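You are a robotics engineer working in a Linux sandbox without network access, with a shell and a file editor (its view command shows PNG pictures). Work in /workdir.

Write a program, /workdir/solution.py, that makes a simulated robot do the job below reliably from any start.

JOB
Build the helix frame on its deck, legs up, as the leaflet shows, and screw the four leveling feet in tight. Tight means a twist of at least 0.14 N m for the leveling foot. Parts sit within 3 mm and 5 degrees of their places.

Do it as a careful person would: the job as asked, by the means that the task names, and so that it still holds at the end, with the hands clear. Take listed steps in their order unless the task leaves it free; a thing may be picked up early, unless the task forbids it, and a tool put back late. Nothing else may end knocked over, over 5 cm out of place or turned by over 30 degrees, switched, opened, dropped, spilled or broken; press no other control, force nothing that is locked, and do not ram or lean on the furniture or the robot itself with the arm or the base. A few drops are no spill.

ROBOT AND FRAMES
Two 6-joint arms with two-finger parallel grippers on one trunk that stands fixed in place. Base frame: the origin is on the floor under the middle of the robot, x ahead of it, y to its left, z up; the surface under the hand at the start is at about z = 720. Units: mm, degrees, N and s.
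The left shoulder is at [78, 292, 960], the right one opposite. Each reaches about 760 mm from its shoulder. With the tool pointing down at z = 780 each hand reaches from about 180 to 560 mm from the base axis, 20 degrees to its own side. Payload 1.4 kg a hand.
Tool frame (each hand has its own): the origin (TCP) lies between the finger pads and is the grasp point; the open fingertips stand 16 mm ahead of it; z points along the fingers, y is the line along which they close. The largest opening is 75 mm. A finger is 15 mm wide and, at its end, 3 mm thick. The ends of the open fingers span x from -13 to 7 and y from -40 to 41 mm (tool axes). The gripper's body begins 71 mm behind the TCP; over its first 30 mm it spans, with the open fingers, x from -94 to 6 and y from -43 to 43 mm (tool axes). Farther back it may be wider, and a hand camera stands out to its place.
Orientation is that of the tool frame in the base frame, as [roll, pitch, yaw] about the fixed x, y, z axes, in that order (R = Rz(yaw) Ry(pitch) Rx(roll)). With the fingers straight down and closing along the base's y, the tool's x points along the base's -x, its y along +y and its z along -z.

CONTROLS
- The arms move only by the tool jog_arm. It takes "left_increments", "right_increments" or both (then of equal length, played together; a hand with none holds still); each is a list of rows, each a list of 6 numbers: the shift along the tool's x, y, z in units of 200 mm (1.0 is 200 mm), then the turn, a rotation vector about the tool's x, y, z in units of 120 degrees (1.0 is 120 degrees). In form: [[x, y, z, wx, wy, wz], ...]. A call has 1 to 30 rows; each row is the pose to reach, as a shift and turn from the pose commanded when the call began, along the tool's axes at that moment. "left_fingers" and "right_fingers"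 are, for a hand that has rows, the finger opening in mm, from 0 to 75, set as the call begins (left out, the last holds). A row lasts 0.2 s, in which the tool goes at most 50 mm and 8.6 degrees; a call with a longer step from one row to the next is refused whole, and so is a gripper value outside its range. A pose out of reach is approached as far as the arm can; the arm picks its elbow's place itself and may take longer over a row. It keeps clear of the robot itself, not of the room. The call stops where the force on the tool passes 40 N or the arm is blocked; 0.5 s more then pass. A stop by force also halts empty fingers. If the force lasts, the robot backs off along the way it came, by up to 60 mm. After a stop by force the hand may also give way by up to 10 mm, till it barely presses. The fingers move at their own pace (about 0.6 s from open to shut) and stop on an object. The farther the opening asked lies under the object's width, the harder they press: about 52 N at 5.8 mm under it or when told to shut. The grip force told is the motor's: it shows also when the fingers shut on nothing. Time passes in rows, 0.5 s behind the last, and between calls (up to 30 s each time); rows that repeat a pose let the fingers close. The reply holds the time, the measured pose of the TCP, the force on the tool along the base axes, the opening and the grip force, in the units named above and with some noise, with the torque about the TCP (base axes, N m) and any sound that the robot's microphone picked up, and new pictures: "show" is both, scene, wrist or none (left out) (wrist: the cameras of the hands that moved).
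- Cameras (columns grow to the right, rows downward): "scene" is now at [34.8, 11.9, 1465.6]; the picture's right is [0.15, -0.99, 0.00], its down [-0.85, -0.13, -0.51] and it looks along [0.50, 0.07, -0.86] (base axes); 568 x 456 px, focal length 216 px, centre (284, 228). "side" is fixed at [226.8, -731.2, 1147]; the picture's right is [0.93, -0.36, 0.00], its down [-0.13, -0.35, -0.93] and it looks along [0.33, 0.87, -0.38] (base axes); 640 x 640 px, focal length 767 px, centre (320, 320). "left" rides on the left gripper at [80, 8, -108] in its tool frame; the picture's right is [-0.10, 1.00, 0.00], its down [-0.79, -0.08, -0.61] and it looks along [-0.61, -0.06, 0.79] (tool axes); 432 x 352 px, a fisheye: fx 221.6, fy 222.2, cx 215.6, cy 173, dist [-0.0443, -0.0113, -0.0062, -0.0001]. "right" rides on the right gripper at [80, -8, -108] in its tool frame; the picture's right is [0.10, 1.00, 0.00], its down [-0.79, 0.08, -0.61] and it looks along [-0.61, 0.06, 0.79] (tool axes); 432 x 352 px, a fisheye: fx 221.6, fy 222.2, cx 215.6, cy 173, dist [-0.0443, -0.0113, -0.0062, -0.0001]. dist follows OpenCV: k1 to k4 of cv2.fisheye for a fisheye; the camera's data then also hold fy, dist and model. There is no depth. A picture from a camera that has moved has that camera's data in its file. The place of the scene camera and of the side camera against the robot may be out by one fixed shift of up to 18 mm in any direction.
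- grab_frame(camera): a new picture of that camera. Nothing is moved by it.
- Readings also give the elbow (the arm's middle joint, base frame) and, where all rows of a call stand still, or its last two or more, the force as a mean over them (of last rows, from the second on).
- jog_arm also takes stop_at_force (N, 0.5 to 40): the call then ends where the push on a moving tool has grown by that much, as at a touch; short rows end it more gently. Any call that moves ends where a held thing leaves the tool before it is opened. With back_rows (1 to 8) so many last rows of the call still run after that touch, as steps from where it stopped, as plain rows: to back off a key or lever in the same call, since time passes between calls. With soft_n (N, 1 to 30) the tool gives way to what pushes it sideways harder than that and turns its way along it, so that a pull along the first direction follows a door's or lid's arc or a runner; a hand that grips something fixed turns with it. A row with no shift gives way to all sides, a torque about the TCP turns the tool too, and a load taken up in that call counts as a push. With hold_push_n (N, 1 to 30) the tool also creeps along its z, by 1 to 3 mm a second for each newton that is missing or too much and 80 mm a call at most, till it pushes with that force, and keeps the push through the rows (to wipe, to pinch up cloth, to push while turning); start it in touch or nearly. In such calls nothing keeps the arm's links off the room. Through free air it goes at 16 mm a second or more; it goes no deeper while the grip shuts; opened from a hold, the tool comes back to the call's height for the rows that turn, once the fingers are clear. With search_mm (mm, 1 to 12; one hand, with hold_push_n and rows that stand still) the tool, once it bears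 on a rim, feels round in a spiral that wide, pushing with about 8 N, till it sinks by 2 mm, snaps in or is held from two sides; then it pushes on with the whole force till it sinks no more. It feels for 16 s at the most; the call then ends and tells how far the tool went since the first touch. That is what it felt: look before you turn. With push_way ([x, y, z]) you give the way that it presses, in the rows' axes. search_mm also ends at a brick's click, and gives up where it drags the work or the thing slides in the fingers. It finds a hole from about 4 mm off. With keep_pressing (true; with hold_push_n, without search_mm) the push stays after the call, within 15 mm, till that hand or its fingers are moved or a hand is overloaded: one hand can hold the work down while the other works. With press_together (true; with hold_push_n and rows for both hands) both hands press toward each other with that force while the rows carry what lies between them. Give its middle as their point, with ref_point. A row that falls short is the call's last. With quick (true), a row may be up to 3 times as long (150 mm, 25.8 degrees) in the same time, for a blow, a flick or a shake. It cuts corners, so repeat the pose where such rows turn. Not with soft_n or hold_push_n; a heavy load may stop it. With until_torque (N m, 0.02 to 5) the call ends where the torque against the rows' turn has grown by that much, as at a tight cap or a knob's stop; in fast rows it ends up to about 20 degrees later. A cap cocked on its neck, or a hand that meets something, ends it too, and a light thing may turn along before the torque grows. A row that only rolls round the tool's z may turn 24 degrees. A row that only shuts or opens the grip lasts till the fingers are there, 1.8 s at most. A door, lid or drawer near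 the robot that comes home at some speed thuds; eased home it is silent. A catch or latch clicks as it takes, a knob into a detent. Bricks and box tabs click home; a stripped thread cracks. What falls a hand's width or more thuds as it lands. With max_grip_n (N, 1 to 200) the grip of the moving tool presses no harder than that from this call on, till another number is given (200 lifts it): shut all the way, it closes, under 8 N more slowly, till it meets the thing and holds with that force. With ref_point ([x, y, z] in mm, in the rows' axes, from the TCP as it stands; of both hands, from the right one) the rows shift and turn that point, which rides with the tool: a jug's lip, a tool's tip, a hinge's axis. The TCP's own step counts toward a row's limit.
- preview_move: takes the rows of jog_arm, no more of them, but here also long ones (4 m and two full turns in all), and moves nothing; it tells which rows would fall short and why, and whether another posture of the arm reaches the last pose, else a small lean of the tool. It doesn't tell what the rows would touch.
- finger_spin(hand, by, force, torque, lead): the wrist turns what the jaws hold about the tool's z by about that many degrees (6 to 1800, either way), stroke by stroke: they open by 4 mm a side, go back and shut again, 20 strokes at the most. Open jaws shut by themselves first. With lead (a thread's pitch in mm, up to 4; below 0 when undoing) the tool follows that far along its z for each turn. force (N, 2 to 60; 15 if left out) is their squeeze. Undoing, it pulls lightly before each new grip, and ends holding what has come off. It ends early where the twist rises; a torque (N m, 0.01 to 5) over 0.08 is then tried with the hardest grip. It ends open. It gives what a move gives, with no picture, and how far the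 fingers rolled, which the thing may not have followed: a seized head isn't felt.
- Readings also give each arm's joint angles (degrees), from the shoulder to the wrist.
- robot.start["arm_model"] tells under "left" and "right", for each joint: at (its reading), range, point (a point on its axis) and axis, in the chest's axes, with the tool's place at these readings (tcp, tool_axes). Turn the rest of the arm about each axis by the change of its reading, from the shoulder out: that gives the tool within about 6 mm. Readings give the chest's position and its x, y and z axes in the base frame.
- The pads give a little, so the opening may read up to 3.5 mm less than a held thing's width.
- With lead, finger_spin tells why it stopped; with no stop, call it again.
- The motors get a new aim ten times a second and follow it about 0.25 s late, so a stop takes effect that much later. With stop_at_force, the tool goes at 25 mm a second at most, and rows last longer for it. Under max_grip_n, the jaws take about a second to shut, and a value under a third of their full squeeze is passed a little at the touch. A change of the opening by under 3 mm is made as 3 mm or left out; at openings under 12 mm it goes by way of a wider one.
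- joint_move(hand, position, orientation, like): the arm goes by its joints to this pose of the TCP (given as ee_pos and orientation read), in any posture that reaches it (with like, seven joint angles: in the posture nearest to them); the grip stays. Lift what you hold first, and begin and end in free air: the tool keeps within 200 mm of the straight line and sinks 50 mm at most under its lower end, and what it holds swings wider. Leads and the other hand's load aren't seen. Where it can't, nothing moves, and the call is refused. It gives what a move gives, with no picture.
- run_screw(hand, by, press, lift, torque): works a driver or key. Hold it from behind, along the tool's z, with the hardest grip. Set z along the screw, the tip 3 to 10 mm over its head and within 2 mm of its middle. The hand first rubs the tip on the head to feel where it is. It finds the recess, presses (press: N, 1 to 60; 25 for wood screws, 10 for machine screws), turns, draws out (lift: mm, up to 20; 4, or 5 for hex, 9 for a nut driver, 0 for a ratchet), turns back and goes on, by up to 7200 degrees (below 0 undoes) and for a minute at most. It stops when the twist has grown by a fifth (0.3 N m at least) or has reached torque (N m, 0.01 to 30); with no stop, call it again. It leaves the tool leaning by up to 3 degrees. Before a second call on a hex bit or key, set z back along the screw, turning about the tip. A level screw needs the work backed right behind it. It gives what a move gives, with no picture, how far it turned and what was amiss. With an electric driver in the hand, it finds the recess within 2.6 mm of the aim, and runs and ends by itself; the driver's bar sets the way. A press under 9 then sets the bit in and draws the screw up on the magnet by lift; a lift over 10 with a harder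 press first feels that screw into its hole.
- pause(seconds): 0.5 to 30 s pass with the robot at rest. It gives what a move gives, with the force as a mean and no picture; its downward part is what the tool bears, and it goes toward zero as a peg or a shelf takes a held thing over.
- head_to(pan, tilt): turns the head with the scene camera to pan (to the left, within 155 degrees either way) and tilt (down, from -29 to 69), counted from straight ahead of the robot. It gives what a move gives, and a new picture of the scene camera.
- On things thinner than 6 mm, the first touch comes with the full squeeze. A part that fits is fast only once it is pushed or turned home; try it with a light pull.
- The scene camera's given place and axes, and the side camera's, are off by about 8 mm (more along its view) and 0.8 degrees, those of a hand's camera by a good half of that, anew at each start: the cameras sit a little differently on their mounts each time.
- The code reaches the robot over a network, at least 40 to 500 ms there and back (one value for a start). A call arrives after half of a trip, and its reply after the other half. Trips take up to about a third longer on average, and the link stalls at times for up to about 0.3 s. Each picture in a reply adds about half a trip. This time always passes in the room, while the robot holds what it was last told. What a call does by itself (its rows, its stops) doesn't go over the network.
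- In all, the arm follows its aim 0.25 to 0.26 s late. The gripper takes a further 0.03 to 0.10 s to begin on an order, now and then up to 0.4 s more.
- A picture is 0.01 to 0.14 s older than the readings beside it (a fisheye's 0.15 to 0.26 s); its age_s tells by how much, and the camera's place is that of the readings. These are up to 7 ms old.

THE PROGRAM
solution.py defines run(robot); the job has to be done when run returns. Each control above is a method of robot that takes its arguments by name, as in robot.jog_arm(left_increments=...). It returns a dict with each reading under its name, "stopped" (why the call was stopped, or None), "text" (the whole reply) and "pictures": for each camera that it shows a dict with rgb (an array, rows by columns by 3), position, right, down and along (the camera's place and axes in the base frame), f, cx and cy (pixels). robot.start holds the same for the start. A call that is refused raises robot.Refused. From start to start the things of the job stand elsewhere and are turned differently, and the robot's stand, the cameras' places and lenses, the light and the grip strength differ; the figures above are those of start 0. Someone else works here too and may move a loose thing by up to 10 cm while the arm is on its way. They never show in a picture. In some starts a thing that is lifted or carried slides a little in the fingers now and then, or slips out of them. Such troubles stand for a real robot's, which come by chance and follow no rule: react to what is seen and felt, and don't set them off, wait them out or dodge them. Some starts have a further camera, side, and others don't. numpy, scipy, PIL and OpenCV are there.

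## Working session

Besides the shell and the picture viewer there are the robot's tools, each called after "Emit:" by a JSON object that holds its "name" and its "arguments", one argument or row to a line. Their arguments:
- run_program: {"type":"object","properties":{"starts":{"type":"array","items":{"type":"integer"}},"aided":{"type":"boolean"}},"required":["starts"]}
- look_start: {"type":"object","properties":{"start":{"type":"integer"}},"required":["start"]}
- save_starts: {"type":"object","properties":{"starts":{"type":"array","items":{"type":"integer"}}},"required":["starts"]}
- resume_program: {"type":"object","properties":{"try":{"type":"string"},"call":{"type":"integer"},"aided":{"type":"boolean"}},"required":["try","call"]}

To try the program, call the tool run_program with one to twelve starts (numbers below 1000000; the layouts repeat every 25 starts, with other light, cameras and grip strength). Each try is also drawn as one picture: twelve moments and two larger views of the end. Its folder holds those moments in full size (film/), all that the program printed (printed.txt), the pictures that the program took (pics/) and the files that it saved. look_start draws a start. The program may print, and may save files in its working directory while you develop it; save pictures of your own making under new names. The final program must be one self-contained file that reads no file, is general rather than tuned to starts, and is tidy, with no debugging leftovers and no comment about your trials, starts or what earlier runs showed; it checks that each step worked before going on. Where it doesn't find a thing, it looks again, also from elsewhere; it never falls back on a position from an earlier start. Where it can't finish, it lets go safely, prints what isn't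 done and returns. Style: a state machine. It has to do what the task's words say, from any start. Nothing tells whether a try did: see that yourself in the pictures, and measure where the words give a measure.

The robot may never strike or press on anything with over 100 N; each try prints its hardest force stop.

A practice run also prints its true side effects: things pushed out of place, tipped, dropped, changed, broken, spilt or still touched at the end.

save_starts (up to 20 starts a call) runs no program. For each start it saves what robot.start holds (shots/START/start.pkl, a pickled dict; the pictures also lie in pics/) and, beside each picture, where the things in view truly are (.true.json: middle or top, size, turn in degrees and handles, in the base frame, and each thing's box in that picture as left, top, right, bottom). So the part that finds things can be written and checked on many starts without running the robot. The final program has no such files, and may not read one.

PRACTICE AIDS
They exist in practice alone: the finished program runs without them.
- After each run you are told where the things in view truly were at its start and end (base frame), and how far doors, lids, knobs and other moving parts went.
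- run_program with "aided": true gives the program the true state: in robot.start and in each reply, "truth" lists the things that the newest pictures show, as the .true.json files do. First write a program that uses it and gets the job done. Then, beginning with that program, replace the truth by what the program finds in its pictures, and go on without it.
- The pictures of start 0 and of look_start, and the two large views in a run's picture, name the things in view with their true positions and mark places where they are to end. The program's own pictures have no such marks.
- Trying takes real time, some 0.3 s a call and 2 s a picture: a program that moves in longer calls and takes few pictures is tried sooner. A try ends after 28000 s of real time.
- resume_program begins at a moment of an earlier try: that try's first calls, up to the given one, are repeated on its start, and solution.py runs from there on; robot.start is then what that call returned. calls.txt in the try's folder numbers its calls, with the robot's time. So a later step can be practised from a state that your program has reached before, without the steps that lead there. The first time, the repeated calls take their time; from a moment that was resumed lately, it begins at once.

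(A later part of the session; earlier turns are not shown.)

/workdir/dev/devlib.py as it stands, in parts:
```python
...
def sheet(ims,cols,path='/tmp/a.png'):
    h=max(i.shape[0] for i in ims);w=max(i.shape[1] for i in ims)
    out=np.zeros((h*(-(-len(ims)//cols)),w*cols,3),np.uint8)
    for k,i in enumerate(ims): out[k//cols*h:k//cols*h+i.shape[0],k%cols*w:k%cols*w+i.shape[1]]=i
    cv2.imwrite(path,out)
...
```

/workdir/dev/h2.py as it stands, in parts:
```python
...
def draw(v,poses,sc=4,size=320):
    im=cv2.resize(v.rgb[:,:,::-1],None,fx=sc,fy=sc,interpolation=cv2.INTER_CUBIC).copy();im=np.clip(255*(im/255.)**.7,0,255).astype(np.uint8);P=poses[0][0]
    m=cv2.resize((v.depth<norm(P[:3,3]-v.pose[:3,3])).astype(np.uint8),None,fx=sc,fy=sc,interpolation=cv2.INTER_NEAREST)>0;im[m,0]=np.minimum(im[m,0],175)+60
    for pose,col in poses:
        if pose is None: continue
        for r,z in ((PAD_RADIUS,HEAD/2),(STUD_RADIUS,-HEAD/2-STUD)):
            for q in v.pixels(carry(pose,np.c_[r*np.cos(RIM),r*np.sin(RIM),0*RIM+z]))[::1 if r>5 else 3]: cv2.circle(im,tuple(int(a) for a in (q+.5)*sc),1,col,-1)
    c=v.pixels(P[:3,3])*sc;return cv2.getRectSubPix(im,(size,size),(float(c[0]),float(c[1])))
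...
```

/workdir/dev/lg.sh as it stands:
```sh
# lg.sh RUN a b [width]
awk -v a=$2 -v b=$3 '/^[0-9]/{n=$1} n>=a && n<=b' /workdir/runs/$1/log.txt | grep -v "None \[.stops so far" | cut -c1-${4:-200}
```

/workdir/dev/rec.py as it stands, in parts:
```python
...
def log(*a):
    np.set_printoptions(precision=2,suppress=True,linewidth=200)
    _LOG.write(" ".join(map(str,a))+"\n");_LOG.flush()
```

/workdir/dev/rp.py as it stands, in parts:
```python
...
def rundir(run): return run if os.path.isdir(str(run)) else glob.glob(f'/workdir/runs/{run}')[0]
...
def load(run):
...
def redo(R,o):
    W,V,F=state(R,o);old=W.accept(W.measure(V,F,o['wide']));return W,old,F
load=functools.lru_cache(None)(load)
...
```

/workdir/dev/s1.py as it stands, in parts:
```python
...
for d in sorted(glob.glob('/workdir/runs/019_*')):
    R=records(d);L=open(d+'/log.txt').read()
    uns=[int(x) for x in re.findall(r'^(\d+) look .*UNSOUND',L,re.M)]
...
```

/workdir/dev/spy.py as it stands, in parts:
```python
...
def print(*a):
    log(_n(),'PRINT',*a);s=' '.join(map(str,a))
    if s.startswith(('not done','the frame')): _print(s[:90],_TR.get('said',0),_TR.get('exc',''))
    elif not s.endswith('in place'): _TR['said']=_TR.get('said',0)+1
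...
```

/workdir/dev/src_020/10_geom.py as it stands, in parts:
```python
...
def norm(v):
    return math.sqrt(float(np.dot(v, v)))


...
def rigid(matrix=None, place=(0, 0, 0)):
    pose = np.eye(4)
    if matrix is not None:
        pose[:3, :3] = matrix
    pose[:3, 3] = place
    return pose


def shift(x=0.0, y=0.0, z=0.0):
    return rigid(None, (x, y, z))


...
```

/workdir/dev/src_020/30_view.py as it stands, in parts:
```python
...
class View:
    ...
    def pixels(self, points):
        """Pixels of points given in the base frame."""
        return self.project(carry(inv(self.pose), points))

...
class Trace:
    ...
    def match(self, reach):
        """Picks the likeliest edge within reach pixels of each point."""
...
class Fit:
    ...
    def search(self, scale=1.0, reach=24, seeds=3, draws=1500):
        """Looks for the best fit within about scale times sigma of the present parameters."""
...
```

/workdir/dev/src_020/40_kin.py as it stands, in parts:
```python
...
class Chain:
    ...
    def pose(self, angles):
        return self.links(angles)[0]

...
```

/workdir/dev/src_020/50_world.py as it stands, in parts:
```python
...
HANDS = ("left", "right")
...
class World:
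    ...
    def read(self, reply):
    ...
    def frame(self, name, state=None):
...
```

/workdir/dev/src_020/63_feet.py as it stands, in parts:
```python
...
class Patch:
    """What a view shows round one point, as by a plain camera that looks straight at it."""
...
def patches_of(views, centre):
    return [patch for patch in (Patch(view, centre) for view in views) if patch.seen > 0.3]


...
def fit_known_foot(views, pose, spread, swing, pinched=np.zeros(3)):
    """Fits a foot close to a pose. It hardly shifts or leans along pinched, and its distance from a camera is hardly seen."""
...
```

```bash
cd /workdir/dev; sh lg.sh 020_start148 236 245 210; cat > z1.py <<'EOF'
"""python3 z1.py RUN calls: zoom on the foot in hand / nearest seat, raw"""
from h2 import *
ims=[]
for x in sys.argv[1:]:
    if 'start' in x: run=x;R,O=load(run);continue
    n=int(x);o=[o for o in O if o['n']==n][-1];W,old,F=redo(R,o)
    feet=[i for i in W.items if i.kind=='foot' and i.parent in HANDS] or sorted([i for i in W.items if i.kind=='foot' and i.seat is not None],key=lambda i:norm(W.pose(i)[:3,3]-old.views[0].pose[:3,3]))
    P=W.pose(feet[0])
    for v in old.views: ims.append(draw(v,[(P,(0,0,255))],4,340));cv2.putText(ims[-1],x+v.camera[0],(5,20),0,.7,(0,255,255),2)
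sheet(ims,4)
EOF
python3 z1.py 020_start148 246 247 255 258 262 266 268 270
```

```text
238 look r + W ok 0.85/1358 inn [-1.7 0.0 -1.3 0.2 -0.4 -0.1] | leg 0.62/100 d[1.1 0.8 -0.4 -1.3 0.8 0.8] T est-true [0.6 -0.3 -0.4] z779 tilt 0/1 vs [88]
238   misfit [1.5 -0.3 -0.4] F 
238 == choose t=663 cpu=52 tries=0.5 
238 PRINT leg 3 is in place
238 == choose t=663 cpu=52 tries=0 
238 == take t=663 cpu=55 tries=0.25 foot right seat 0 stop 0 passed True score 4.3 grasp 353 w8.0 [0.0 0.0 1.0 0.3 1.0 -26.2] axis [0.1 0.4 -0.9]
240 look r   ok 0.83/695 inn [-1.1 -1.0 1.0 0.2 -0.1 -0.0]
    fit_known 1 (1.0, 1.0, array([0., 0., 0.])) 1.20 [0.1 0.4 -0.9 449.8 -128.2 729.3]
    fit_known 1 (2.5, 3.0, array([0., 0., 0.])) 1.23 [0.1 0.4 -0.9 449.8 -127.9 728.9]
240   moved foot [-2.6 -2.4 -2.1 0.3 -0.1 -0.0] T est-true [1.4 -2.7 1.7] z733 tilt 180/156
241 look r   ok 0.89/473 inn [0.4 -0.5 -0.6 0.1 -0.0 -0.0]
242   clasp True 5.3 err [0.1 -0.2 0.1 0.2 -0.1 -0.1]
243 == choose t=686 cpu=55 tries=0.25 
243 == carry_on t=686 cpu=56 tries=0.5 foot right seat 0 stop 0 passed True score 4.3
243 == hand_over t=686 cpu=56 tries=0.5 
243   meeting ('[-0.0 0.8 -0.6 291.5 -97.2 933.2]', np.int64(721), np.float64(30.0), '[0.1 -1.0 -0.1]')
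```

View /tmp/a.png

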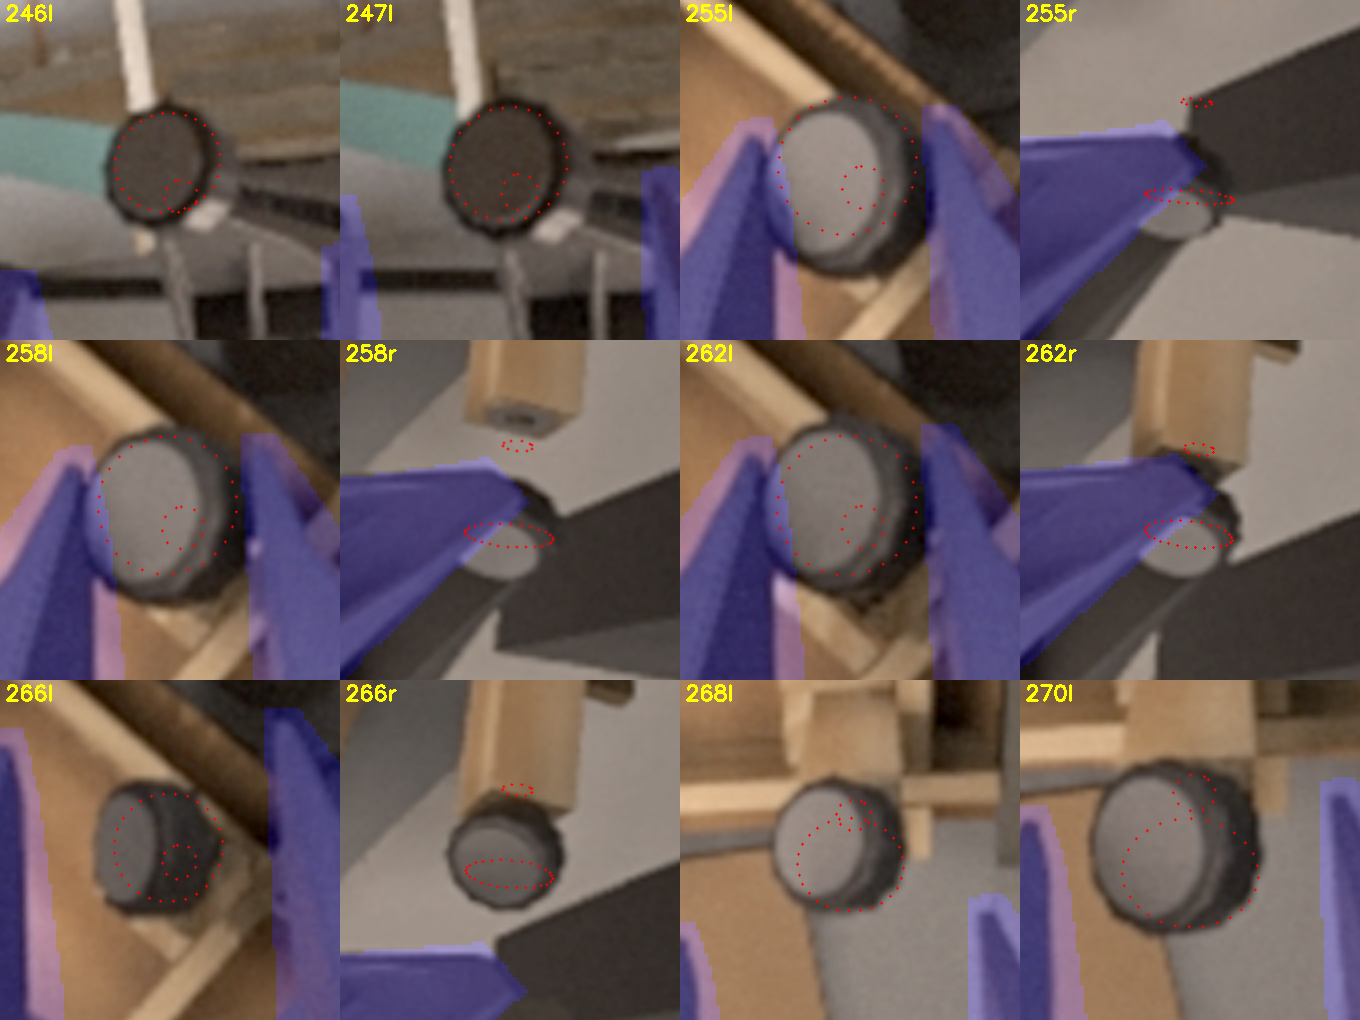

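```bash
cd /workdir/dev; cat > fk1.py <<'EOF'
"""collects the cases of fit_known_foot from runs: python3 fk1.py out runs..."""
from rp import *
import re
cases=[]
for run in sys.argv[2:]:
    R,O=load.__wrapped__(run);lines=open(rundir(run)+'/log.txt').read().split('\n');state_='';n=0;last=None
    for k,l in enumerate(lines):
        m=re.match(r'(\d+) ',l)
        if m: n=int(m.group(1))
        m=re.match(r'\d+ == (\w+)',l)
        if m: state_=m.group(1)
        m=re.match(r'    fit_known (\d) \(1.0, ([\d.]+),.*\) ([-\d.]+) \[(.*)\]',l)
        if not m: continue
        got=np.array(m.group(4).split(),float)
        mv=next((x for x in lines[k+1:k+4] if 'moved foot' in x),'');t=re.search(r'tilt (\d+)/(\d+)',mv)
        os_=[o for o in O if o['n']==n]
        if not os_: continue
        W,old,F=redo(R,os_[-1]);V=old.views
        foot=min((i for i in W.items if i.kind=='foot' and not i.lost),key=lambda i:norm(W.pose(i)[:3,3]-got[3:]));P=W.pose(foot)
        if state_=='tighten': P=shift(*got[3:])@rigid(P[:3,:3],np.zeros(3))
        ps=patches_of(V,P[:3,3])
        for p in ps: p.dark,p.shine=p.dark.astype(np.float32),p.shine.astype(np.float32)
        rgb=[cv2.getRectSubPix(np.ascontiguousarray(v.rgb),(90,90),tuple(float(c) for c in v.pixels(P[:3,3]))) for v in V]
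        cases.append(dict(run=run,n=n,state=state_,patches=[p.__dict__ for p in ps],pose=P,pinched=W.frame(foot.parent)[:3,1]*(foot.parent==V[0].camera),hold=W.frame(foot.parent),parent=foot.parent,views=len(V),true=int(t.group(1)) if t else None,rgb=rgb))
pickle.dump(cases,open(sys.argv[1],'wb'))
EOF
(python3 fk1.py /tmp/k19.pkl $(cd ../runs; ls -d 019_*) & python3 fk1.py /tmp/k20.pkl $(cd ../runs; ls -d 020_*); wait); ls -la /tmp/k*.pkl; cat rec.py
```

```text
-rw-r--r-- 1 agent agent 96392790 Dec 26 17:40 /tmp/k19.pkl
-rw-r--r-- 1 agent agent 98273721 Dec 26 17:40 /tmp/k20.pkl
import pickle as _pk, time as _tm
class Recorder:
    """dev only: logs every call and reply"""
    def __init__(self, robot):
        self._r=robot; self.start=robot.start; self.Refused=robot.Refused; self.f=open('rec.pkl','wb'); self.n=0
        _pk.dump(('start',{},self.slim(robot.start)),self.f); self.f.flush()
    def slim(self,r):
        r=dict(r)
        if r.get('pictures'):
            r['pictures']={c:dict(p,rgb=cv2.imencode('.png',np.ascontiguousarray(p['rgb']))[1]) for c,p in r['pictures'].items()}
        return r
    def __getattr__(self,name):
        def call(**k):
            r=getattr(self._r,name)(**k); self.n+=1
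            _pk.dump((name,k,self.slim(r)),self.f); self.f.flush(); return r
        return call
_LOG=open('log.txt','a') if not globals().get('OFFLINE') else None
def log(*a):
    np.set_printoptions(precision=2,suppress=True,linewidth=200)
    _LOG.write(" ".join(map(str,a))+"\n");_LOG.flush()
```

```bash
cd /workdir/dev; cat > fk2.py <<'EOF'
from devlib import *
import devlib
def cases():
    C=pickle.load(open('/tmp/k19.pkl','rb'))+pickle.load(open('/tmp/k20.pkl','rb'))
    for c in C:
        ps=[]
        for d in c['patches']:
            p=Patch.__new__(Patch);p.__dict__=d;ps.append(p)
        c['patches']=ps
    return C
devlib.patches_of=lambda views,centre:views
tilt=lambda p:np.degrees(np.arccos(np.clip(p[2,2],-1,1)))
ang=lambda p,q:np.degrees(np.arccos(np.clip(p[:3,2]@q[:3,2],-1,1)))
if __name__=='__main__':
    C=cases();k=int(sys.argv[1]);out={}
    for i,c in enumerate(C):
        if i%2!=k or not c['patches']: continue
        P=c['pose'];own=c['pinched'].any()
        tight=(1,2.5) if c['parent'] in HANDS else (1,1)
        loose=(4,12 if c['state']!='hand_over' else 3) if c['parent'] in HANDS else (2.5,3*c['views'])
        out[i]=[fit_known_foot(c['patches'],P,*tight,c['pinched']),fit_known_foot(c['patches'],P,*loose,c['pinched']),fit_known_foot(c['patches'],P,4,30)]
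    pickle.dump(out,open(f'/tmp/o{k}.pkl','wb'))
EOF
time (python3 fk2.py 0 & python3 fk2.py 1; wait)
cat > fk3.py <<'EOF'
from fk2 import *
C=cases();O={**pickle.load(open('/tmp/o0.pkl','rb')),**pickle.load(open('/tmp/o1.pkl','rb'))}
rows=[]
for i in sorted(O):
    c=C[i];t,l,w=O[i];a=l if l[1]>t[1]+.1 else t
    rows.append((w[1]-max(l[1],t[1]),c,a,w,l))
for st in ('take','hand_over','bring','seat','let_go','tighten'):
    r=[x for x in rows if x[1]['state']==st];print(st,len(r),'score pct',np.percentile([x[2][1] for x in r],[1,10,50,90]),'gain pct',np.percentile([x[0] for x in r],[50,90,99]))
    for g,c,a,w,l in sorted(r,key=lambda x:-x[0])[:9]:
        print(f"   {c['run']}:{c['n']} v{len(c['patches'])} gain {g:.2f} A {a[1]:.2f} W {w[1]:.2f} ang {ang(a[0],w[0]):.0f} d {norm(a[0][:3,3]-w[0][:3,3]):.1f} tilt true {c['true']} A {tilt(a[0]):.0f} W {tilt(w[0]):.0f}")
print('A wrong')
for g,c,a,w,l in rows:
    if c['true'] is not None and abs(c['true']-tilt(a[0]))>9: print(f"   {c['state']} {c['run']}:{c['n']} v{len(c['patches'])} gain {g:.2f} A {a[1]:.2f} W {w[1]:.2f} ang {ang(a[0],w[0]):.0f} d {norm(a[0][:3,3]-w[0][:3,3]):.1f} tilt true {c['true']} A {tilt(a[0]):.0f} W {tilt(w[0]):.0f}")
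EOF
python3 fk3.py
```

```text
take 98 score pct [0.15 1.05 1.31 1.4 ] gain pct [0.   0.03 0.19]
   019_start101:759 v1 gain 0.22 A 0.70 W 0.91 ang 79 d 2.8 tilt true 0 A 88 W 158
   019_start101:366 v1 gain 0.19 A 1.23 W 1.46 ang 17 d 0.4 tilt true 180 A 178 W 165
   020_start132:524 v1 gain 0.17 A 0.82 W 1.06 ang 59 d 5.4 tilt true 47 A 48 W 96
   019_start105:404 v1 gain 0.08 A 0.15 W 0.23 ang 66 d 3.7 tilt true None A 0 W 66
   019_start113:449 v1 gain 0.07 A 0.12 W 0.19 ang 31 d 6.8 tilt true None A 2 W 33
   020_start144:430 v1 gain 0.07 A 1.29 W 1.37 ang 8 d 0.7 tilt true 48 A 45 W 43
   020_start136:409 v1 gain 0.05 A 0.15 W 0.20 ang 56 d 4.2 tilt true None A 1 W 57
   020_start144:345 v1 gain 0.05 A 1.26 W 1.33 ang 22 d 1.1 tilt true 48 A 46 W 68
   020_start148:240 v1 gain 0.04 A 1.20 W 1.27 ang 27 d 0.7 tilt true 180 A 156 W 171
hand_over 46 score pct [0.63 0.8  1.09 1.23] gain pct [0.01 0.16 0.38]
   020_start148:246 v1 gain 0.45 A 0.67 W 1.13 ang 108 d 2.9 tilt true 122 A 126 W 113
   019_start113:235 v1 gain 0.29 A 0.60 W 0.94 ang 38 d 3.7 tilt true 114 A 109 W 79
   019_start105:419 v1 gain 0.26 A 0.79 W 1.09 ang 19 d 2.5 tilt true 100 A 100 W 82
   019_start122:254 v1 gain 0.19 A 0.71 W 0.90 ang 13 d 0.4 tilt true 128 A 119 W 108
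   019_start105:420 v1 gain 0.17 A 1.03 W 1.21 ang 12 d 1.2 tilt true 100 A 92 W 85
   019_start104:329 v1 gain 0.14 A 1.08 W 1.23 ang 21 d 2.5 tilt true 124 A 122 W 103
   020_start104:250 v1 gain 0.14 A 0.97 W 1.12 ang 17 d 2.3 tilt true 100 A 97 W 97
   019_start113:236 v1 gain 0.14 A 0.73 W 0.93 ang 30 d 2.9 tilt true 114 A 104 W 73
   020_start148:247 v1 gain 0.12 A 0.82 W 0.94 ang 47 d 2.6 tilt true 122 A 121 W 144
bring 106 score pct [0.64 0.94 1.17 1.38] gain pct [-0.    0.06  0.1 ]
   020_start148:313 v1 gain 0.19 A 0.79 W 0.98 ang 6 d 2.3 tilt true 7 A 3 W 7
   019_start110:267 v2 gain 0.10 A 0.72 W 0.81 ang 4 d 1.2 tilt true 31 A 29 W 32
   020_start136:336 v2 gain 0.09 A 1.35 W 1.49 ang 14 d 1.9 tilt true 3 A 1 W 13
   020_start132:333 v2 gain 0.09 A 1.27 W 1.38 ang 13 d 0.7 tilt true 13 A 2 W 13
   019_start115:434 v2 gain 0.09 A 1.23 W 1.32 ang 16 d 2.5 tilt true 10 A 2 W 17
   020_start148:385 v2 gain 0.09 A 1.29 W 1.41 ang 12 d 1.3 tilt true 12 A 0 W 12
   019_start105:324 v2 gain 0.08 A 0.75 W 0.85 ang 11 d 1.5 tilt true 7 A 1 W 10
   020_start148:255 v2 gain 0.08 A 0.67 W 0.84 ang 30 d 5.1 tilt true 28 A 2 W 30
   020_start128:344 v2 gain 0.08 A 1.18 W 1.26 ang 7 d 1.4 tilt true 7 A 0 W 7
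seat 243 score pct [0.64 0.85 1.1  1.29] gain pct [-0.    0.07  0.17]
   019_start110:282 v2 gain 0.28 A 0.70 W 0.99 ang 21 d 3.6 tilt true 2 A 18 W 30
   019_start117:258 v2 gain 0.18 A 0.47 W 0.65 ang 34 d 2.4 tilt true None A 1 W 35
   020_start148:315 v1 gain 0.18 A 0.79 W 0.97 ang 9 d 1.1 tilt true 5 A 0 W 8
   019_start122:469 v2 gain 0.17 A 0.72 W 0.91 ang 66 d 3.8 tilt true 1 A 3 W 68
   020_start132:335 v2 gain 0.15 A 1.20 W 1.37 ang 15 d 0.3 tilt true 12 A 1 W 16
   020_start144:273 v2 gain 0.14 A 0.97 W 1.18 ang 27 d 1.9 tilt true 2 A 2 W 24
   020_start132:340 v2 gain 0.14 A 1.19 W 1.33 ang 18 d 1.5 tilt true 11 A 1 W 18
   020_start127:310 v2 gain 0.13 A 0.83 W 1.03 ang 26 d 1.6 tilt true 2 A 2 W 26
   020_start139:284 v2 gain 0.12 A 0.77 W 0.90 ang 14 d 3.2 tilt true 2 A 1 W 15
let_go 91 score pct [0.89 1.07 1.2  1.29] gain pct [-0.01  0.01  0.09]
   020_start148:266 v2 gain 0.39 A 0.90 W 1.34 ang 49 d 1.7 tilt true 47 A 1 W 49
   019_start101:273 v2 gain 0.06 A 1.09 W 1.16 ang 12 d 1.0 tilt true 0 A 1 W 12
   020_start148:414 v2 gain 0.03 A 1.11 W 1.14 ang 12 d 1.7 tilt true 0 A 1 W 13
   020_start132:355 v2 gain 0.02 A 1.22 W 1.24 ang 8 d 0.5 tilt true 16 A 11 W 18
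   020_start148:489 v2 gain 0.02 A 1.10 W 1.16 ang 8 d 1.8 tilt true 0 A 1 W 9
   019_start122:305 v1 gain 0.01 A 1.38 W 1.39 ang 9 d 0.4 tilt true 0 A 0 W 9
   019_start122:395 v2 gain 0.01 A 1.08 W 1.13 ang 13 d 2.4 tilt true 0 A 0 W 13
   020_start128:475 v2 gain 0.01 A 1.21 W 1.24 ang 6 d 1.3 tilt true 0 A 1 W 6
   020_start127:231 v1 gain 0.01 A 1.38 W 1.39 ang 12 d 0.8 tilt true 0 A 0 W 12
tighten 89 score pct [1.   1.26 1.38 1.4 ] gain pct [0.   0.01 0.04]
   019_start120:417 v1 gain 0.05 A 0.99 W 1.04 ang 5 d 0.6 tilt true 0 A 0 W 5
   020_start139:482 v1 gain 0.04 A 1.18 W 1.21 ang 8 d 0.2 tilt true 0 A 0 W 8
   019_start110:442 v1 gain 0.04 A 1.34 W 1.38 ang 8 d 0.7 tilt true 0 A 0 W 8
   019_start105:598 v1 gain 0.02 A 1.32 W 1.35 ang 11 d 0.4 tilt true 0 A 1 W 11
   020_start104:635 v1 gain 0.02 A 1.36 W 1.38 ang 15 d 0.2 tilt true 0 A 0 W 15
   020_start148:469 v1 gain 0.02 A 1.36 W 1.38 ang 14 d 0.5 tilt true 0 A 0 W 14
   019_start122:528 v1 gain 0.02 A 1.36 W 1.38 ang 14 d 0.4 tilt true 0 A 1 W 14
   020_start146:611 v1 gain 0.01 A 1.38 W 1.40 ang 10 d 0.7 tilt true 0 A 0 W 10
   020_start148:551 v1 gain 0.01 A 1.36 W 1.38 ang 11 d 0.3 tilt true 0 A 0 W 11
A wrong
   take 019_start101:759 v1 gain 0.22 A 0.70 W 0.91 ang 79 d 2.8 tilt true 0 A 88 W 158
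   seat 019_start104:278 v2 gain 0.10 A 0.65 W 0.75 ang 18 d 3.3 tilt true 2 A 36 W 53
   bring 019_start105:426 v1 gain -0.02 A 1.17 W 1.15 ang 11 d 1.0 tilt true 11 A 2 W 12
   seat 019_start105:427 v1 gain -0.02 A 1.18 W 1.16 ang 3 d 0.6 tilt true 10 A 0 W 3
   seat 019_start105:431 v1 gain -0.02 A 1.18 W 1.16 ang 16 d 0.2 tilt true 10 A 0 W 15
   seat 019_start108:484 v2 gain -0.03 A 1.18 W 1.15 ang 3 d 0.2 tilt true 1 A 19 W 16
   take 019_start110:223 v1 gain -0.01 A 1.36 W 1.34 ang 6 d 0.2 tilt true 164 A 178 W 172
   seat 019_start110:262 v2 gain -0.01 A 0.93 W 0.92 ang 4 d 2.0 tilt true 4 A 30 W 30
   seat 019_start110:282 v2 gain 0.28 A 0.70 W 0.99 ang 21 d 3.6 tilt true 2 A 18 W 30
   hand_over 019_start113:236 v1 gain 0.14 A 0.73 W 0.93 ang 30 d 2.9 tilt true 114 A 104 W 73
   seat 019_start115:436 v2 gain 0.04 A 1.09 W 1.20 ang 9 d 1.8 tilt true 10 A 1 W 9
   seat 019_start115:447 v2 gain -0.06 A 1.06 W 1.00 ang 1 d 0.5 tilt true 8 A 23 W 25
   bring 019_start117:352 v2 gain 0.03 A 0.78 W 0.81 ang 15 d 2.1 tilt true 1 A 13 W 5
   hand_over 019_start122:255 v1 gain 0.02 A 0.86 W 0.90 ang 11 d 1.0 tilt true 128 A 115 W 104
   bring 019_start122:261 v1 gain 0.02 A 1.12 W 1.15 ang 15 d 0.2 tilt true 14 A 1 W 16
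   seat 019_start122:262 v1 gain -0.00 A 1.16 W 1.17 ang 4 d 0.4 tilt true 13 A 1 W 5
   seat 019_start122:266 v1 gain -0.01 A 1.18 W 1.17 ang 0 d 0.1 tilt true 14 A 0 W 0
   seat 019_start122:272 v1 gain 0.00 A 1.17 W 1.17 ang 4 d 0.6 tilt true 14 A 1 W 4
   seat 019_start122:278 v1 gain 0.01 A 1.17 W 1.18 ang 15 d 0.5 tilt true 14 A 0 W 16
   seat 019_start122:280 v1 gain 0.03 A 1.17 W 1.20 ang 14 d 0.2 tilt true 13 A 1 W 14
   bring 019_start122:282 v1 gain -0.01 A 1.17 W 1.16 ang 0 d 0.1 tilt true 13 A 1 W 1
   seat 019_start122:283 v1 gain -0.00 A 1.17 W 1.17 ang 1 d 0.3 tilt true 13 A 0 W 1
   seat 019_start122:287 v1 gain 0.00 A 1.17 W 1.17 ang 0 d 0.1 tilt true 12 A 0 W 0
   seat 019_start122:293 v1 gain -0.02 A 1.17 W 1.16 ang 5 d 0.6 tilt true 12 A 0 W 5
   seat 019_start122:299 v1 gain -0.02 A 1.16 W 1.16 ang 5 d 0.4 tilt true 12 A 1 W 5
   seat 019_start122:302 v1 gain 0.00 A 1.08 W 1.09 ang 16 d 0.7 tilt true 12 A 1 W 16
   seat 019_start122:391 v2 gain 0.04 A 0.86 W 0.89 ang 15 d 2.3 tilt true 1 A 11 W 25
   seat 019_start122:537 v2 gain -0.03 A 1.03 W 1.00 ang 18 d 0.8 tilt true 1 A 14 W 4
   seat 020_start109:440 v2 gain 0.02 A 1.18 W 1.20 ang 6 d 0.4 tilt true 1 A 23 W 25
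   seat 020_start128:352 v2 gain -0.00 A 0.85 W 0.84 ang 14 d 1.1 tilt true 6 A 27 W 23
   bring 020_start132:333 v2 gain 0.09 A 1.27 W 1.38 ang 13 d 0.7 tilt true 13 A 2 W 13
   seat 020_start132:335 v2 gain 0.15 A 1.20 W 1.37 ang 15 d 0.3 tilt true 12 A 1 W 16
   seat 020_start132:340 v2 gain 0.14 A 1.19 W 1.33 ang 18 d 1.5 tilt true 11 A 1 W 18
   seat 020_start132:347 v2 gain 0.11 A 1.28 W 1.40 ang 16 d 0.8 tilt true 11 A 0 W 15
   seat 020_start132:351 v2 gain 0.00 A 1.03 W 1.07 ang 13 d 0.8 tilt true 11 A 2 W 13
   take 020_start132:536 v1 gain -0.01 A 1.31 W 1.29 ang 17 d 0.3 tilt true 180 A 171 W 159
   seat 020_start132:557 v2 gain 0.10 A 1.05 W 1.15 ang 19 d 2.4 tilt true 7 A 18 W 37
   take 020_start148:240 v1 gain 0.04 A 1.20 W 1.27 ang 27 d 0.7 tilt true 180 A 156 W 171
   bring 020_start148:255 v2 gain 0.08 A 0.67 W 0.84 ang 30 d 5.1 tilt true 28 A 2 W 30
   seat 020_start148:258 v2 gain -0.00 A 0.82 W 0.85 ang 20 d 4.5 tilt true 28 A 0 W 20
   seat 020_start148:262 v2 gain -0.03 A 0.84 W 0.88 ang 9 d 2.0 tilt true 28 A 2 W 7
   let_go 020_start148:266 v2 gain 0.39 A 0.90 W 1.34 ang 49 d 1.7 tilt true 47 A 1 W 49
   bring 020_start148:385 v2 gain 0.09 A 1.29 W 1.41 ang 12 d 1.3 tilt true 12 A 0 W 12
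   seat 020_start148:392 v2 gain 0.06 A 1.19 W 1.26 ang 7 d 2.3 tilt true 11 A 1 W 8
   seat 020_start148:399 v2 gain 0.09 A 1.21 W 1.32 ang 10 d 1.3 tilt true 11 A 1 W 9
   seat 020_start148:406 v2 gain 0.05 A 1.13 W 1.19 ang 5 d 2.1 tilt true 11 A 1 W 5
   seat 020_start148:410 v2 gain 0.02 A 1.10 W 1.12 ang 4 d 1.4 tilt true 10 A 23 W 26
real	1m4.983s
user	1m44.769s
sys	0m18.418s
```

```bash
cd /workdir/dev; cat > fk4.py <<'EOF'
from fk2 import *
C=cases();O={**pickle.load(open('/tmp/o0.pkl','rb')),**pickle.load(open('/tmp/o1.pkl','rb'))}
rows=[]
for i in sorted(O):
    c=C[i];t,l,w=O[i];a=l if l[1]>t[1]+.1 else t
    if c['state']=='bring' and c['true'] is not None:
        T=c['hold'];gt=np.degrees(np.arccos(-T[2,2]))*np.sign(T[2,0]*-1)
        rows.append((c['true'],f"{c['run'][1:3]}_{c['run'][9:]}:{c['n']} v{len(c['patches'])} seen{[round(p.seen,1) for p in c['patches']]} gt{gt:4.0f} true {c['true']:2d} | T {tilt(t[0]):3.0f} {t[1]:.2f} | L {tilt(l[0]):3.0f} {l[1]-t[1]:+.2f} | W {tilt(w[0]):3.0f} {w[1]-t[1]:+.2f}".replace('np.float64','').replace('(','').replace(')',''),tilt(w[0])))
for t,s,w in sorted(rows):
    if t>4 or w>9: print(s)
print(len(rows),np.percentile([abs(t-w) for t,s,w in rows],[50,75,90,97]))
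EOF
python3 fk4.py
```

```text
19_108:478 v2 seen[0.8, 0.5] gt  -1 true  0 | T   0 1.34 | L   1 +0.02 | W   9 +0.03
19_110:449 v2 seen[0.8, 0.6] gt  -1 true  1 | T   1 1.23 | L   3 +0.00 | W  11 +0.00
19_117:252 v2 seen[0.8, 0.6] gt  75 true  1 | T   1 0.63 | L   4 +0.09 | W  21 +0.16
19_122:535 v2 seen[0.8, 0.9] gt   1 true  1 | T   1 1.02 | L   2 +0.04 | W  13 +0.06
20_127:482 v2 seen[0.8, 0.4] gt  -2 true  1 | T   2 1.33 | L   4 +0.02 | W  10 +0.05
20_128:463 v2 seen[0.8, 0.6] gt  -0 true  1 | T   1 1.41 | L   1 +0.02 | W  16 -0.01
19_104:506 v1 seen[0.8] gt   1 true  2 | T   3 1.02 | L   4 +0.04 | W  21 +0.06
19_124:418 v2 seen[0.8, 0.8] gt  -1 true  2 | T   3 1.00 | L   5 +0.04 | W  17 +0.08
20_131:302 v1 seen[0.8] gt  15 true  2 | T   5 1.08 | L   6 +0.07 | W   9 -0.00
20_139:568 v2 seen[0.8, 0.6] gt   1 true  2 | T   0 1.24 | L   3 -0.00 | W  11 +0.02
19_101:457 v2 seen[0.8, 0.5] gt  29 true  3 | T   2 1.51 | L   2 +0.01 | W  10 +0.03
20_104:320 v2 seen[0.8, 0.6] gt -46 true  3 | T   5 1.18 | L   9 +0.01 | W   9 -0.02
20_109:516 v2 seen[0.8, 0.6] gt   1 true  3 | T   2 1.18 | L   9 +0.08 | W   9 +0.02
20_131:388 v2 seen[0.8, 0.7] gt   1 true  3 | T   2 1.11 | L   1 +0.01 | W   9 +0.04
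20_136:336 v2 seen[0.8, 0.4] gt   1 true  3 | T   1 1.35 | L   2 +0.04 | W  13 +0.14
20_141:389 v2 seen[0.8, 0.5] gt  -1 true  3 | T   2 1.43 | L   1 +0.04 | W   9 +0.04
20_146:466 v2 seen[0.8, 0.5] gt  -1 true  3 | T   2 1.37 | L   4 -0.00 | W  10 -0.00
20_104:289 v2 seen[0.8, 0.6] gt -45 true  4 | T   4 1.16 | L   4 -0.01 | W  10 -0.02
20_127:224 v1 seen[0.8] gt -60 true  4 | T   2 1.07 | L   9 +0.04 | W  15 +0.05
20_146:394 v2 seen[0.8, 0.6] gt   1 true  4 | T   1 1.24 | L   1 -0.01 | W  14 +0.02
19_104:414 v2 seen[0.8, 0.4] gt  75 true  5 | T   1 1.08 | L   2 +0.01 | W   9 +0.03
19_108:331 v2 seen[0.8, 0.6] gt  44 true  5 | T   2 0.61 | L   2 +0.05 | W   6 +0.07
19_113:255 v2 seen[0.8, 0.7] gt -59 true  5 | T   5 1.22 | L   5 +0.01 | W   7 -0.01
20_128:260 v2 seen[0.8, 0.4] gt  30 true  5 | T   2 1.33 | L   2 +0.02 | W   6 +0.02
20_144:436 v2 seen[0.8, 0.7] gt -44 true  5 | T   1 1.04 | L   5 +0.02 | W   7 +0.03
19_101:381 v2 seen[0.8, 0.7] gt -44 true  6 | T   3 1.05 | L   3 +0.03 | W   8 +0.02
19_110:238 v2 seen[0.8, 0.6] gt  44 true  6 | T   4 0.95 | L   5 -0.00 | W   6 +0.02
19_124:255 v2 seen[0.8, 0.6] gt  -1 true  6 | T   1 0.91 | L   2 +0.07 | W   4 +0.08
20_136:428 v2 seen[0.8, 0.8] gt  45 true  6 | T   0 1.03 | L   1 +0.02 | W   3 +0.01
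19_105:324 v2 seen[0.8, 0.5] gt  30 true  7 | T   1 0.75 | L   4 +0.02 | W  10 +0.11
20_128:344 v2 seen[0.8, 0.5] gt  29 true  7 | T   0 1.18 | L   1 +0.00 | W   7 +0.08
20_144:259 v2 seen[0.8, 0.4] gt  31 true  7 | T   6 1.24 | L   8 +0.07 | W   8 +0.05
20_148:313 v1 seen[0.8] gt  29 true  7 | T   3 0.79 | L   4 -0.00 | W   7 +0.19
20_132:551 v2 seen[0.8, 0.6] gt -44 true  8 | T   2 1.18 | L   7 +0.06 | W   7 +0.06
19_115:434 v2 seen[0.8, 0.4] gt  46 true 10 | T   2 1.23 | L   4 -0.01 | W  17 +0.09
19_105:426 v1 seen[0.8] gt -44 true 11 | T   2 1.17 | L   2 +0.01 | W  12 -0.01
20_144:352 v2 seen[0.8, 0.5] gt  -1 true 11 | T   3 1.30 | L   3 -0.00 | W  17 +0.00
19_113:244 v2 seen[0.8, 0.7] gt -44 true 12 | T   4 0.92 | L  15 +0.14 | W  14 +0.15
20_148:385 v2 seen[0.8, 0.4] gt  43 true 12 | T   0 1.29 | L   9 +0.04 | W  12 +0.13
19_122:282 v1 seen[0.8] gt -45 true 13 | T   1 1.17 | L   1 -0.00 | W   1 -0.01
20_132:333 v2 seen[0.8, 0.5] gt  -1 true 13 | T   2 1.27 | L   5 +0.02 | W  13 +0.11
19_122:261 v1 seen[0.8] gt -45 true 14 | T   1 1.12 | L   2 +0.01 | W  16 +0.03
20_148:255 v2 seen[0.8, 0.6] gt -44 true 28 | T   2 0.67 | L   1 +0.09 | W  30 +0.17
19_110:267 v2 seen[0.8, 0.6] gt  18 true 31 | T   2 0.44 | L  29 +0.28 | W  32 +0.38
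106 [ 2.49  5.77  9.28 14.38]
```

```bash
cd /workdir/dev; cat > fh.py <<'EOF'
import glob,re
for d in sorted(glob.glob('/workdir/runs/019_*')+glob.glob('/workdir/runs/020_*')):
    L=open(d+'/log.txt').read().split('\n');out=[]
    for k,l in enumerate(L):
        if ('== let_go' in l or "didn't go home" in l) and any('fit_known' in x for x in L[k-6:k]):
            ms=[x for x in L[k-14:k] if 'misfit' in x]
            mv=[x for x in L[k-8:k] if 'moved foot' in x]
            h=[re.search(r'misfit \[(.*?)\]',x).group(1).split()[2] for x in ms[-2:]]
            z=re.search(r' z(\d+) tilt (\d+)',mv[-1]) if mv else None
            out.append(f"{'OK' if 'let_go' in l else 'NO'}{l.split()[0]}:{'>'.join(h)}" + (f" z{z.group(1)} t{z.group(2)}" if z else ''))
    print(d[14:],' | '.join(out))
EOF
python3 fh.py; sh lg.sh 020_start104 256 330 170 | grep -v "fit_known\|look"
```

```text
019_start101 OK269:2.2>0.7 z835 t2 | OK387:2.4>0.3 z835 t2 | NO485:22.2>22.1 z858 t4 | NO517:21.4>21.9 z858 t4 | NO549:20.5>21.0 z858 t3 | OK573:0.5>-1.6 z835 t1 | OK657:0.6>-0.6 z835 t2
019_start104 NO279:-0.7>5.1 z835 t2 | OK345:0.9>-0.4 z835 t1 | OK440:1.2>-0.8 z835 t2 | OK510:0.7>-0.2 z835 t2
019_start105 OK252:1.0>-0.9 z835 t2 | OK340:2.2>-3.5 z836 t6 | OK434:2.8>1.2 z837 t9 | OK533:0.7>-4.1 z835 t1
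019_start108 OK250:1.4>-1.1 z835 t0 | OK337:1.6>-0.2 z835 t0 | OK413:1.0>-0.0 z835 t1 | OK484:-0.2>-1.9 z835 t1
019_start109 
019_start110 NO263:3.5>0.1 z839 t4 | OK282:1.3>-3.5 z835 t2 | OK358:-0.7>-1.0 z835 t1 | OK455:-0.3>-1.9 z835 t2 | OK530:0.2>-0.6 z835 t3
019_start113 OK261:0.0>-1.7 z835 t2 | OK348:0.2>-1.1 z835 t1 | OK484:1.9>-0.4 z835 t1 | OK560:1.8>1.4 z835 t2
019_start115 OK256:1.7>-0.4 z835 t2 | OK365:0.9>-4.0 z835 t2 | OK447:1.2>-0.3 z837 t8 | OK560:0.7>0.4 z835 t2
019_start117 OK258:-0.4>-1.4 z851 t2 | NO348:2.5>6.0 z842 t1 | OK358:0.0>-0.6 z835 t0 | OK436:2.8>-1.9 z835 t1 | OK511:0.5>-4.0 z835 t3
019_start120 OK307:-0.6>0.7 z835 t1 | OK433:0.0>-1.1 z835 t3 | OK532:0.8>-0.0 z835 t1 | OK610:-0.2>-1.3 z835 t2
019_start122 NO281:6.3>6.6 z842 t13 | OK302:2.4>2.3 z838 t12 | OK391:1.9>-4.9 z835 t1 | OK469:-0.5>-0.4 z835 t1 | OK541:-0.6>-2.0 z835 t1
019_start124 OK261:0.5>-2.0 z835 t2 | OK345:2.0>-1.6 z835 t1 | OK424:1.6>-1.3 z835 t1 | OK498:1.8>-3.2 z835 t2
020_start104 NO285:5.8>16.5 z842 t3 | NO316:6.8>22.0 z842 t2 | OK340:1.5>0.4 z835 t1 | OK427:1.0>-0.0 z835 t1 | OK502:1.8>-1.1 z835 t0 | OK575:1.7>-3.1 z835 t1
020_start109 OK238:2.1>-0.8 z836 t3 | OK366:0.5>0.0 z835 t2 | OK440:1.2>-1.2 z835 t1 | OK523:-0.3>-0.7 z835 t1
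020_start127 OK228:1.0>0.3 z835 t1 | OK310:3.0>-1.2 z835 t2 | OK412:0.0>-1.1 z835 t1 | OK488:-0.4>-1.1 z835 t2
020_start128 OK271:2.9>-0.9 z836 t3 | OK352:1.5>-1.5 z836 t6 | OK471:1.4>-1.5 z835 t1 | OK546:0.2>-3.5 z835 t1
020_start131 OK235:1.5>-2.7 z835 t1 | OK323:2.1>1.2 z836 t5 | OK394:0.3>-1.4 z835 t2 | OK468:0.9>-1.3 z835 t2
020_start132 OK262:1.0>-2.1 z835 t1 | OK351:-1.0>-0.6 z835 t11 | OK463:0.7>-0.5 z835 t1 | OK557:1.6>2.0 z835 t7
020_start136 OK266:-0.5>-1.6 z835 t1 | OK342:0.8>-2.5 z835 t2 | OK434:3.4>0.1 z835 t1 | OK508:0.0>-0.3 z835 t1
020_start139 OK284:-0.2>0.7 z835 t2 | OK394:0.2>-1.5 z835 t2 | OK498:0.4>-1.2 z836 t0 | OK576:1.2>-1.7 z835 t1
020_start141 OK239:1.0>-1.7 z836 t2 | OK318:0.9>-1.9 z836 t3 | OK395:1.3>-4.2 z835 t2 | OK480:0.2>-2.4 z836 t2
020_start144 OK273:1.8>-0.9 z836 t2 | OK364:-0.2>0.2 z837 t8 | OK442:0.5>1.0 z836 t3 | OK521:-0.3>-1.1 z835 t1
020_start146 OK291:-0.4>-0.5 z836 t1 | OK400:1.1>-0.1 z835 t2 | OK472:2.0>-1.5 z835 t2 | OK550:1.8>-2.3 z835 t1
020_start148 OK262:2.1>3.1 z842 t28 | OK320:2.1>-1.0 z836 t3 | OK410:2.2>-0.1 z839 t10 | OK485:0.6>-0.7 z835 t1
258   moved foot [-0.1 -0.7 0.3 -0.6 0.1 -0.0] T est-true [-0.7 -1.4 0.8] z882 tilt 3/2
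258 == seat t=716 cpu=61 tries=0.75 
260   moved foot [0.1 -0.2 -1.3 -0.8 0.2 -0.0] T est-true [0.7 -0.9 -0.6] z850 tilt 4/1
260   misfit [0.1 -1.0 14.6] F [-3.0 -0.2 -0.5]
261   misfit [-1.1 -1.4 5.6] F [-0.2 -0.1 1.1]
263   misfit [-1.4 0.5 5.1] F [-1.1 -0.1 2.0]
265   moved foot [-0.0 -0.2 -0.0 0.4 -0.2 -0.0] T est-true [0.4 -1.6 -1.4] z845 tilt 5/0
266   misfit [1.3 -1.0 5.6] F [-3.7 1.2 2.2]
268   misfit [0.8 -0.2 5.3] F [-0.5 0.9 -0.2]
270   misfit [-1.1 2.8 5.4] F [-2.4 0.8 0.2]
272   moved foot [0.0 -0.3 0.1 -0.0 -0.0 0.0] T est-true [-0.2 -1.5 -1.0] z847 tilt 5/0
273   misfit [-0.3 1.5 5.6] F [-0.4 0.2 0.5]
275   misfit [1.6 1.6 5.7] F [0.0 -0.3 0.9]
277   misfit [-1.6 -3.0 5.4] F [-1.3 0.2 0.3]
279   moved foot [0.0 -0.3 -0.2 0.6 0.1 0.0] T est-true [-0.5 -1.9 -1.4] z848 tilt 5/1
280   misfit [0.7 -2.8 5.8] F [1.8 -0.1 -0.9]
282   moved foot [-0.0 0.1 -0.0 -0.2 0.4 -0.0] T est-true [0.1 -1.7 -1.2] z842 tilt 3/1
284   misfit [1.5 -1.0 16.5] F [-0.6 -0.8 -0.5]
285 PRINT the foot didn't go home
285 == choose t=782 cpu=64 tries=1.75 
285 == carry_on t=782 cpu=64 tries=2.0 foot left seat 2 stop 2 passed False score 9.0
285 == bring t=782 cpu=64 tries=2.0 
289   moved foot [0.1 0.2 -0.2 -3.4 0.5 0.0] T est-true [-0.3 -1.9 -1.5] z874 tilt 4/4
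289 == seat t=791 cpu=65 tries=2.0 
291   moved foot [0.0 -0.2 0.5 2.6 -0.5 -0.0] T est-true [-0.2 -1.5 -0.8] z854 tilt 7/3
291   misfit [0.3 0.3 18.5] F [1.1 0.0 -0.5]
292   misfit [-2.1 0.0 4.8] F [-5.2 0.4 0.4]
294   misfit [-1.4 -0.4 5.4] F [-2.9 0.5 1.8]
296   moved foot [-0.0 0.0 0.2 2.2 -0.3 0.0] T est-true [-0.3 -2.0 -0.9] z846 tilt 5/2
297   misfit [-0.7 -0.3 5.6] F [-2.6 -1.0 -0.5]
299   misfit [0.6 1.0 6.1] F [-0.8 0.2 0.7]
301   misfit [1.0 -3.4 5.9] F [1.4 -0.1 -0.2]
303   moved foot [0.0 -0.1 0.5 0.9 -0.3 -0.0] T est-true [-0.4 -1.3 -0.1] z847 tilt 3/1
304   misfit [0.8 -0.9 6.5] F [-2.6 0.0 0.4]
306   misfit [-0.4 2.3 6.3] F [-2.2 0.5 0.4]
308   misfit [1.3 -1.5 6.5] F [-0.3 0.2 1.5]
310   moved foot [0.1 0.2 0.1 -0.6 -0.1 0.0] T est-true [-0.2 -1.1 0.2] z847 tilt 3/1
311   misfit [3.5 0.1 6.8] F [-0.8 0.6 1.0]
313   moved foot [0.0 0.2 0.7 -0.6 0.2 -0.0] T est-true [0.3 -1.2 0.7] z842 tilt 2/2
315   misfit [3.6 1.2 22.0] F [-4.0 -0.1 -0.3]
316 PRINT the foot didn't go home
316 == choose t=858 cpu=67 tries=3.0 
316 == carry_on t=858 cpu=68 tries=3.25 foot left seat 2 stop 2 passed False score -3.0
316 == bring t=858 cpu=68 tries=3.25 
320   moved foot [0.1 -0.5 -0.8 -4.0 1.1 -0.0] T est-true [-0.3 -2.0 -0.2] z877 tilt 3/5
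320 == seat t=867 cpu=69 tries=3.25 
322   moved foot [-0.0 0.0 -0.5 2.7 -0.7 -0.0] T est-true [-1.0 -1.8 -0.4] z853 tilt 6/3
322   misfit [0.9 -0.7 17.9] F [1.6 -0.1 -0.2]
323   misfit [-1.8 -0.8 6.0] F [-4.4 0.5 0.7]
325   misfit [-1.5 -1.6 5.8] F [0.0 1.1 1.2]
327   moved foot [0.1 0.5 0.3 1.4 -0.2 0.0] T est-true [0.7 -1.4 -0.4] z845 tilt 4/1
328   misfit [-0.5 0.5 6.3] F [-3.7 0.4 0.3]
330   misfit [1.1 -0.5 6.5] F [1.0 0.0 0.2]
```

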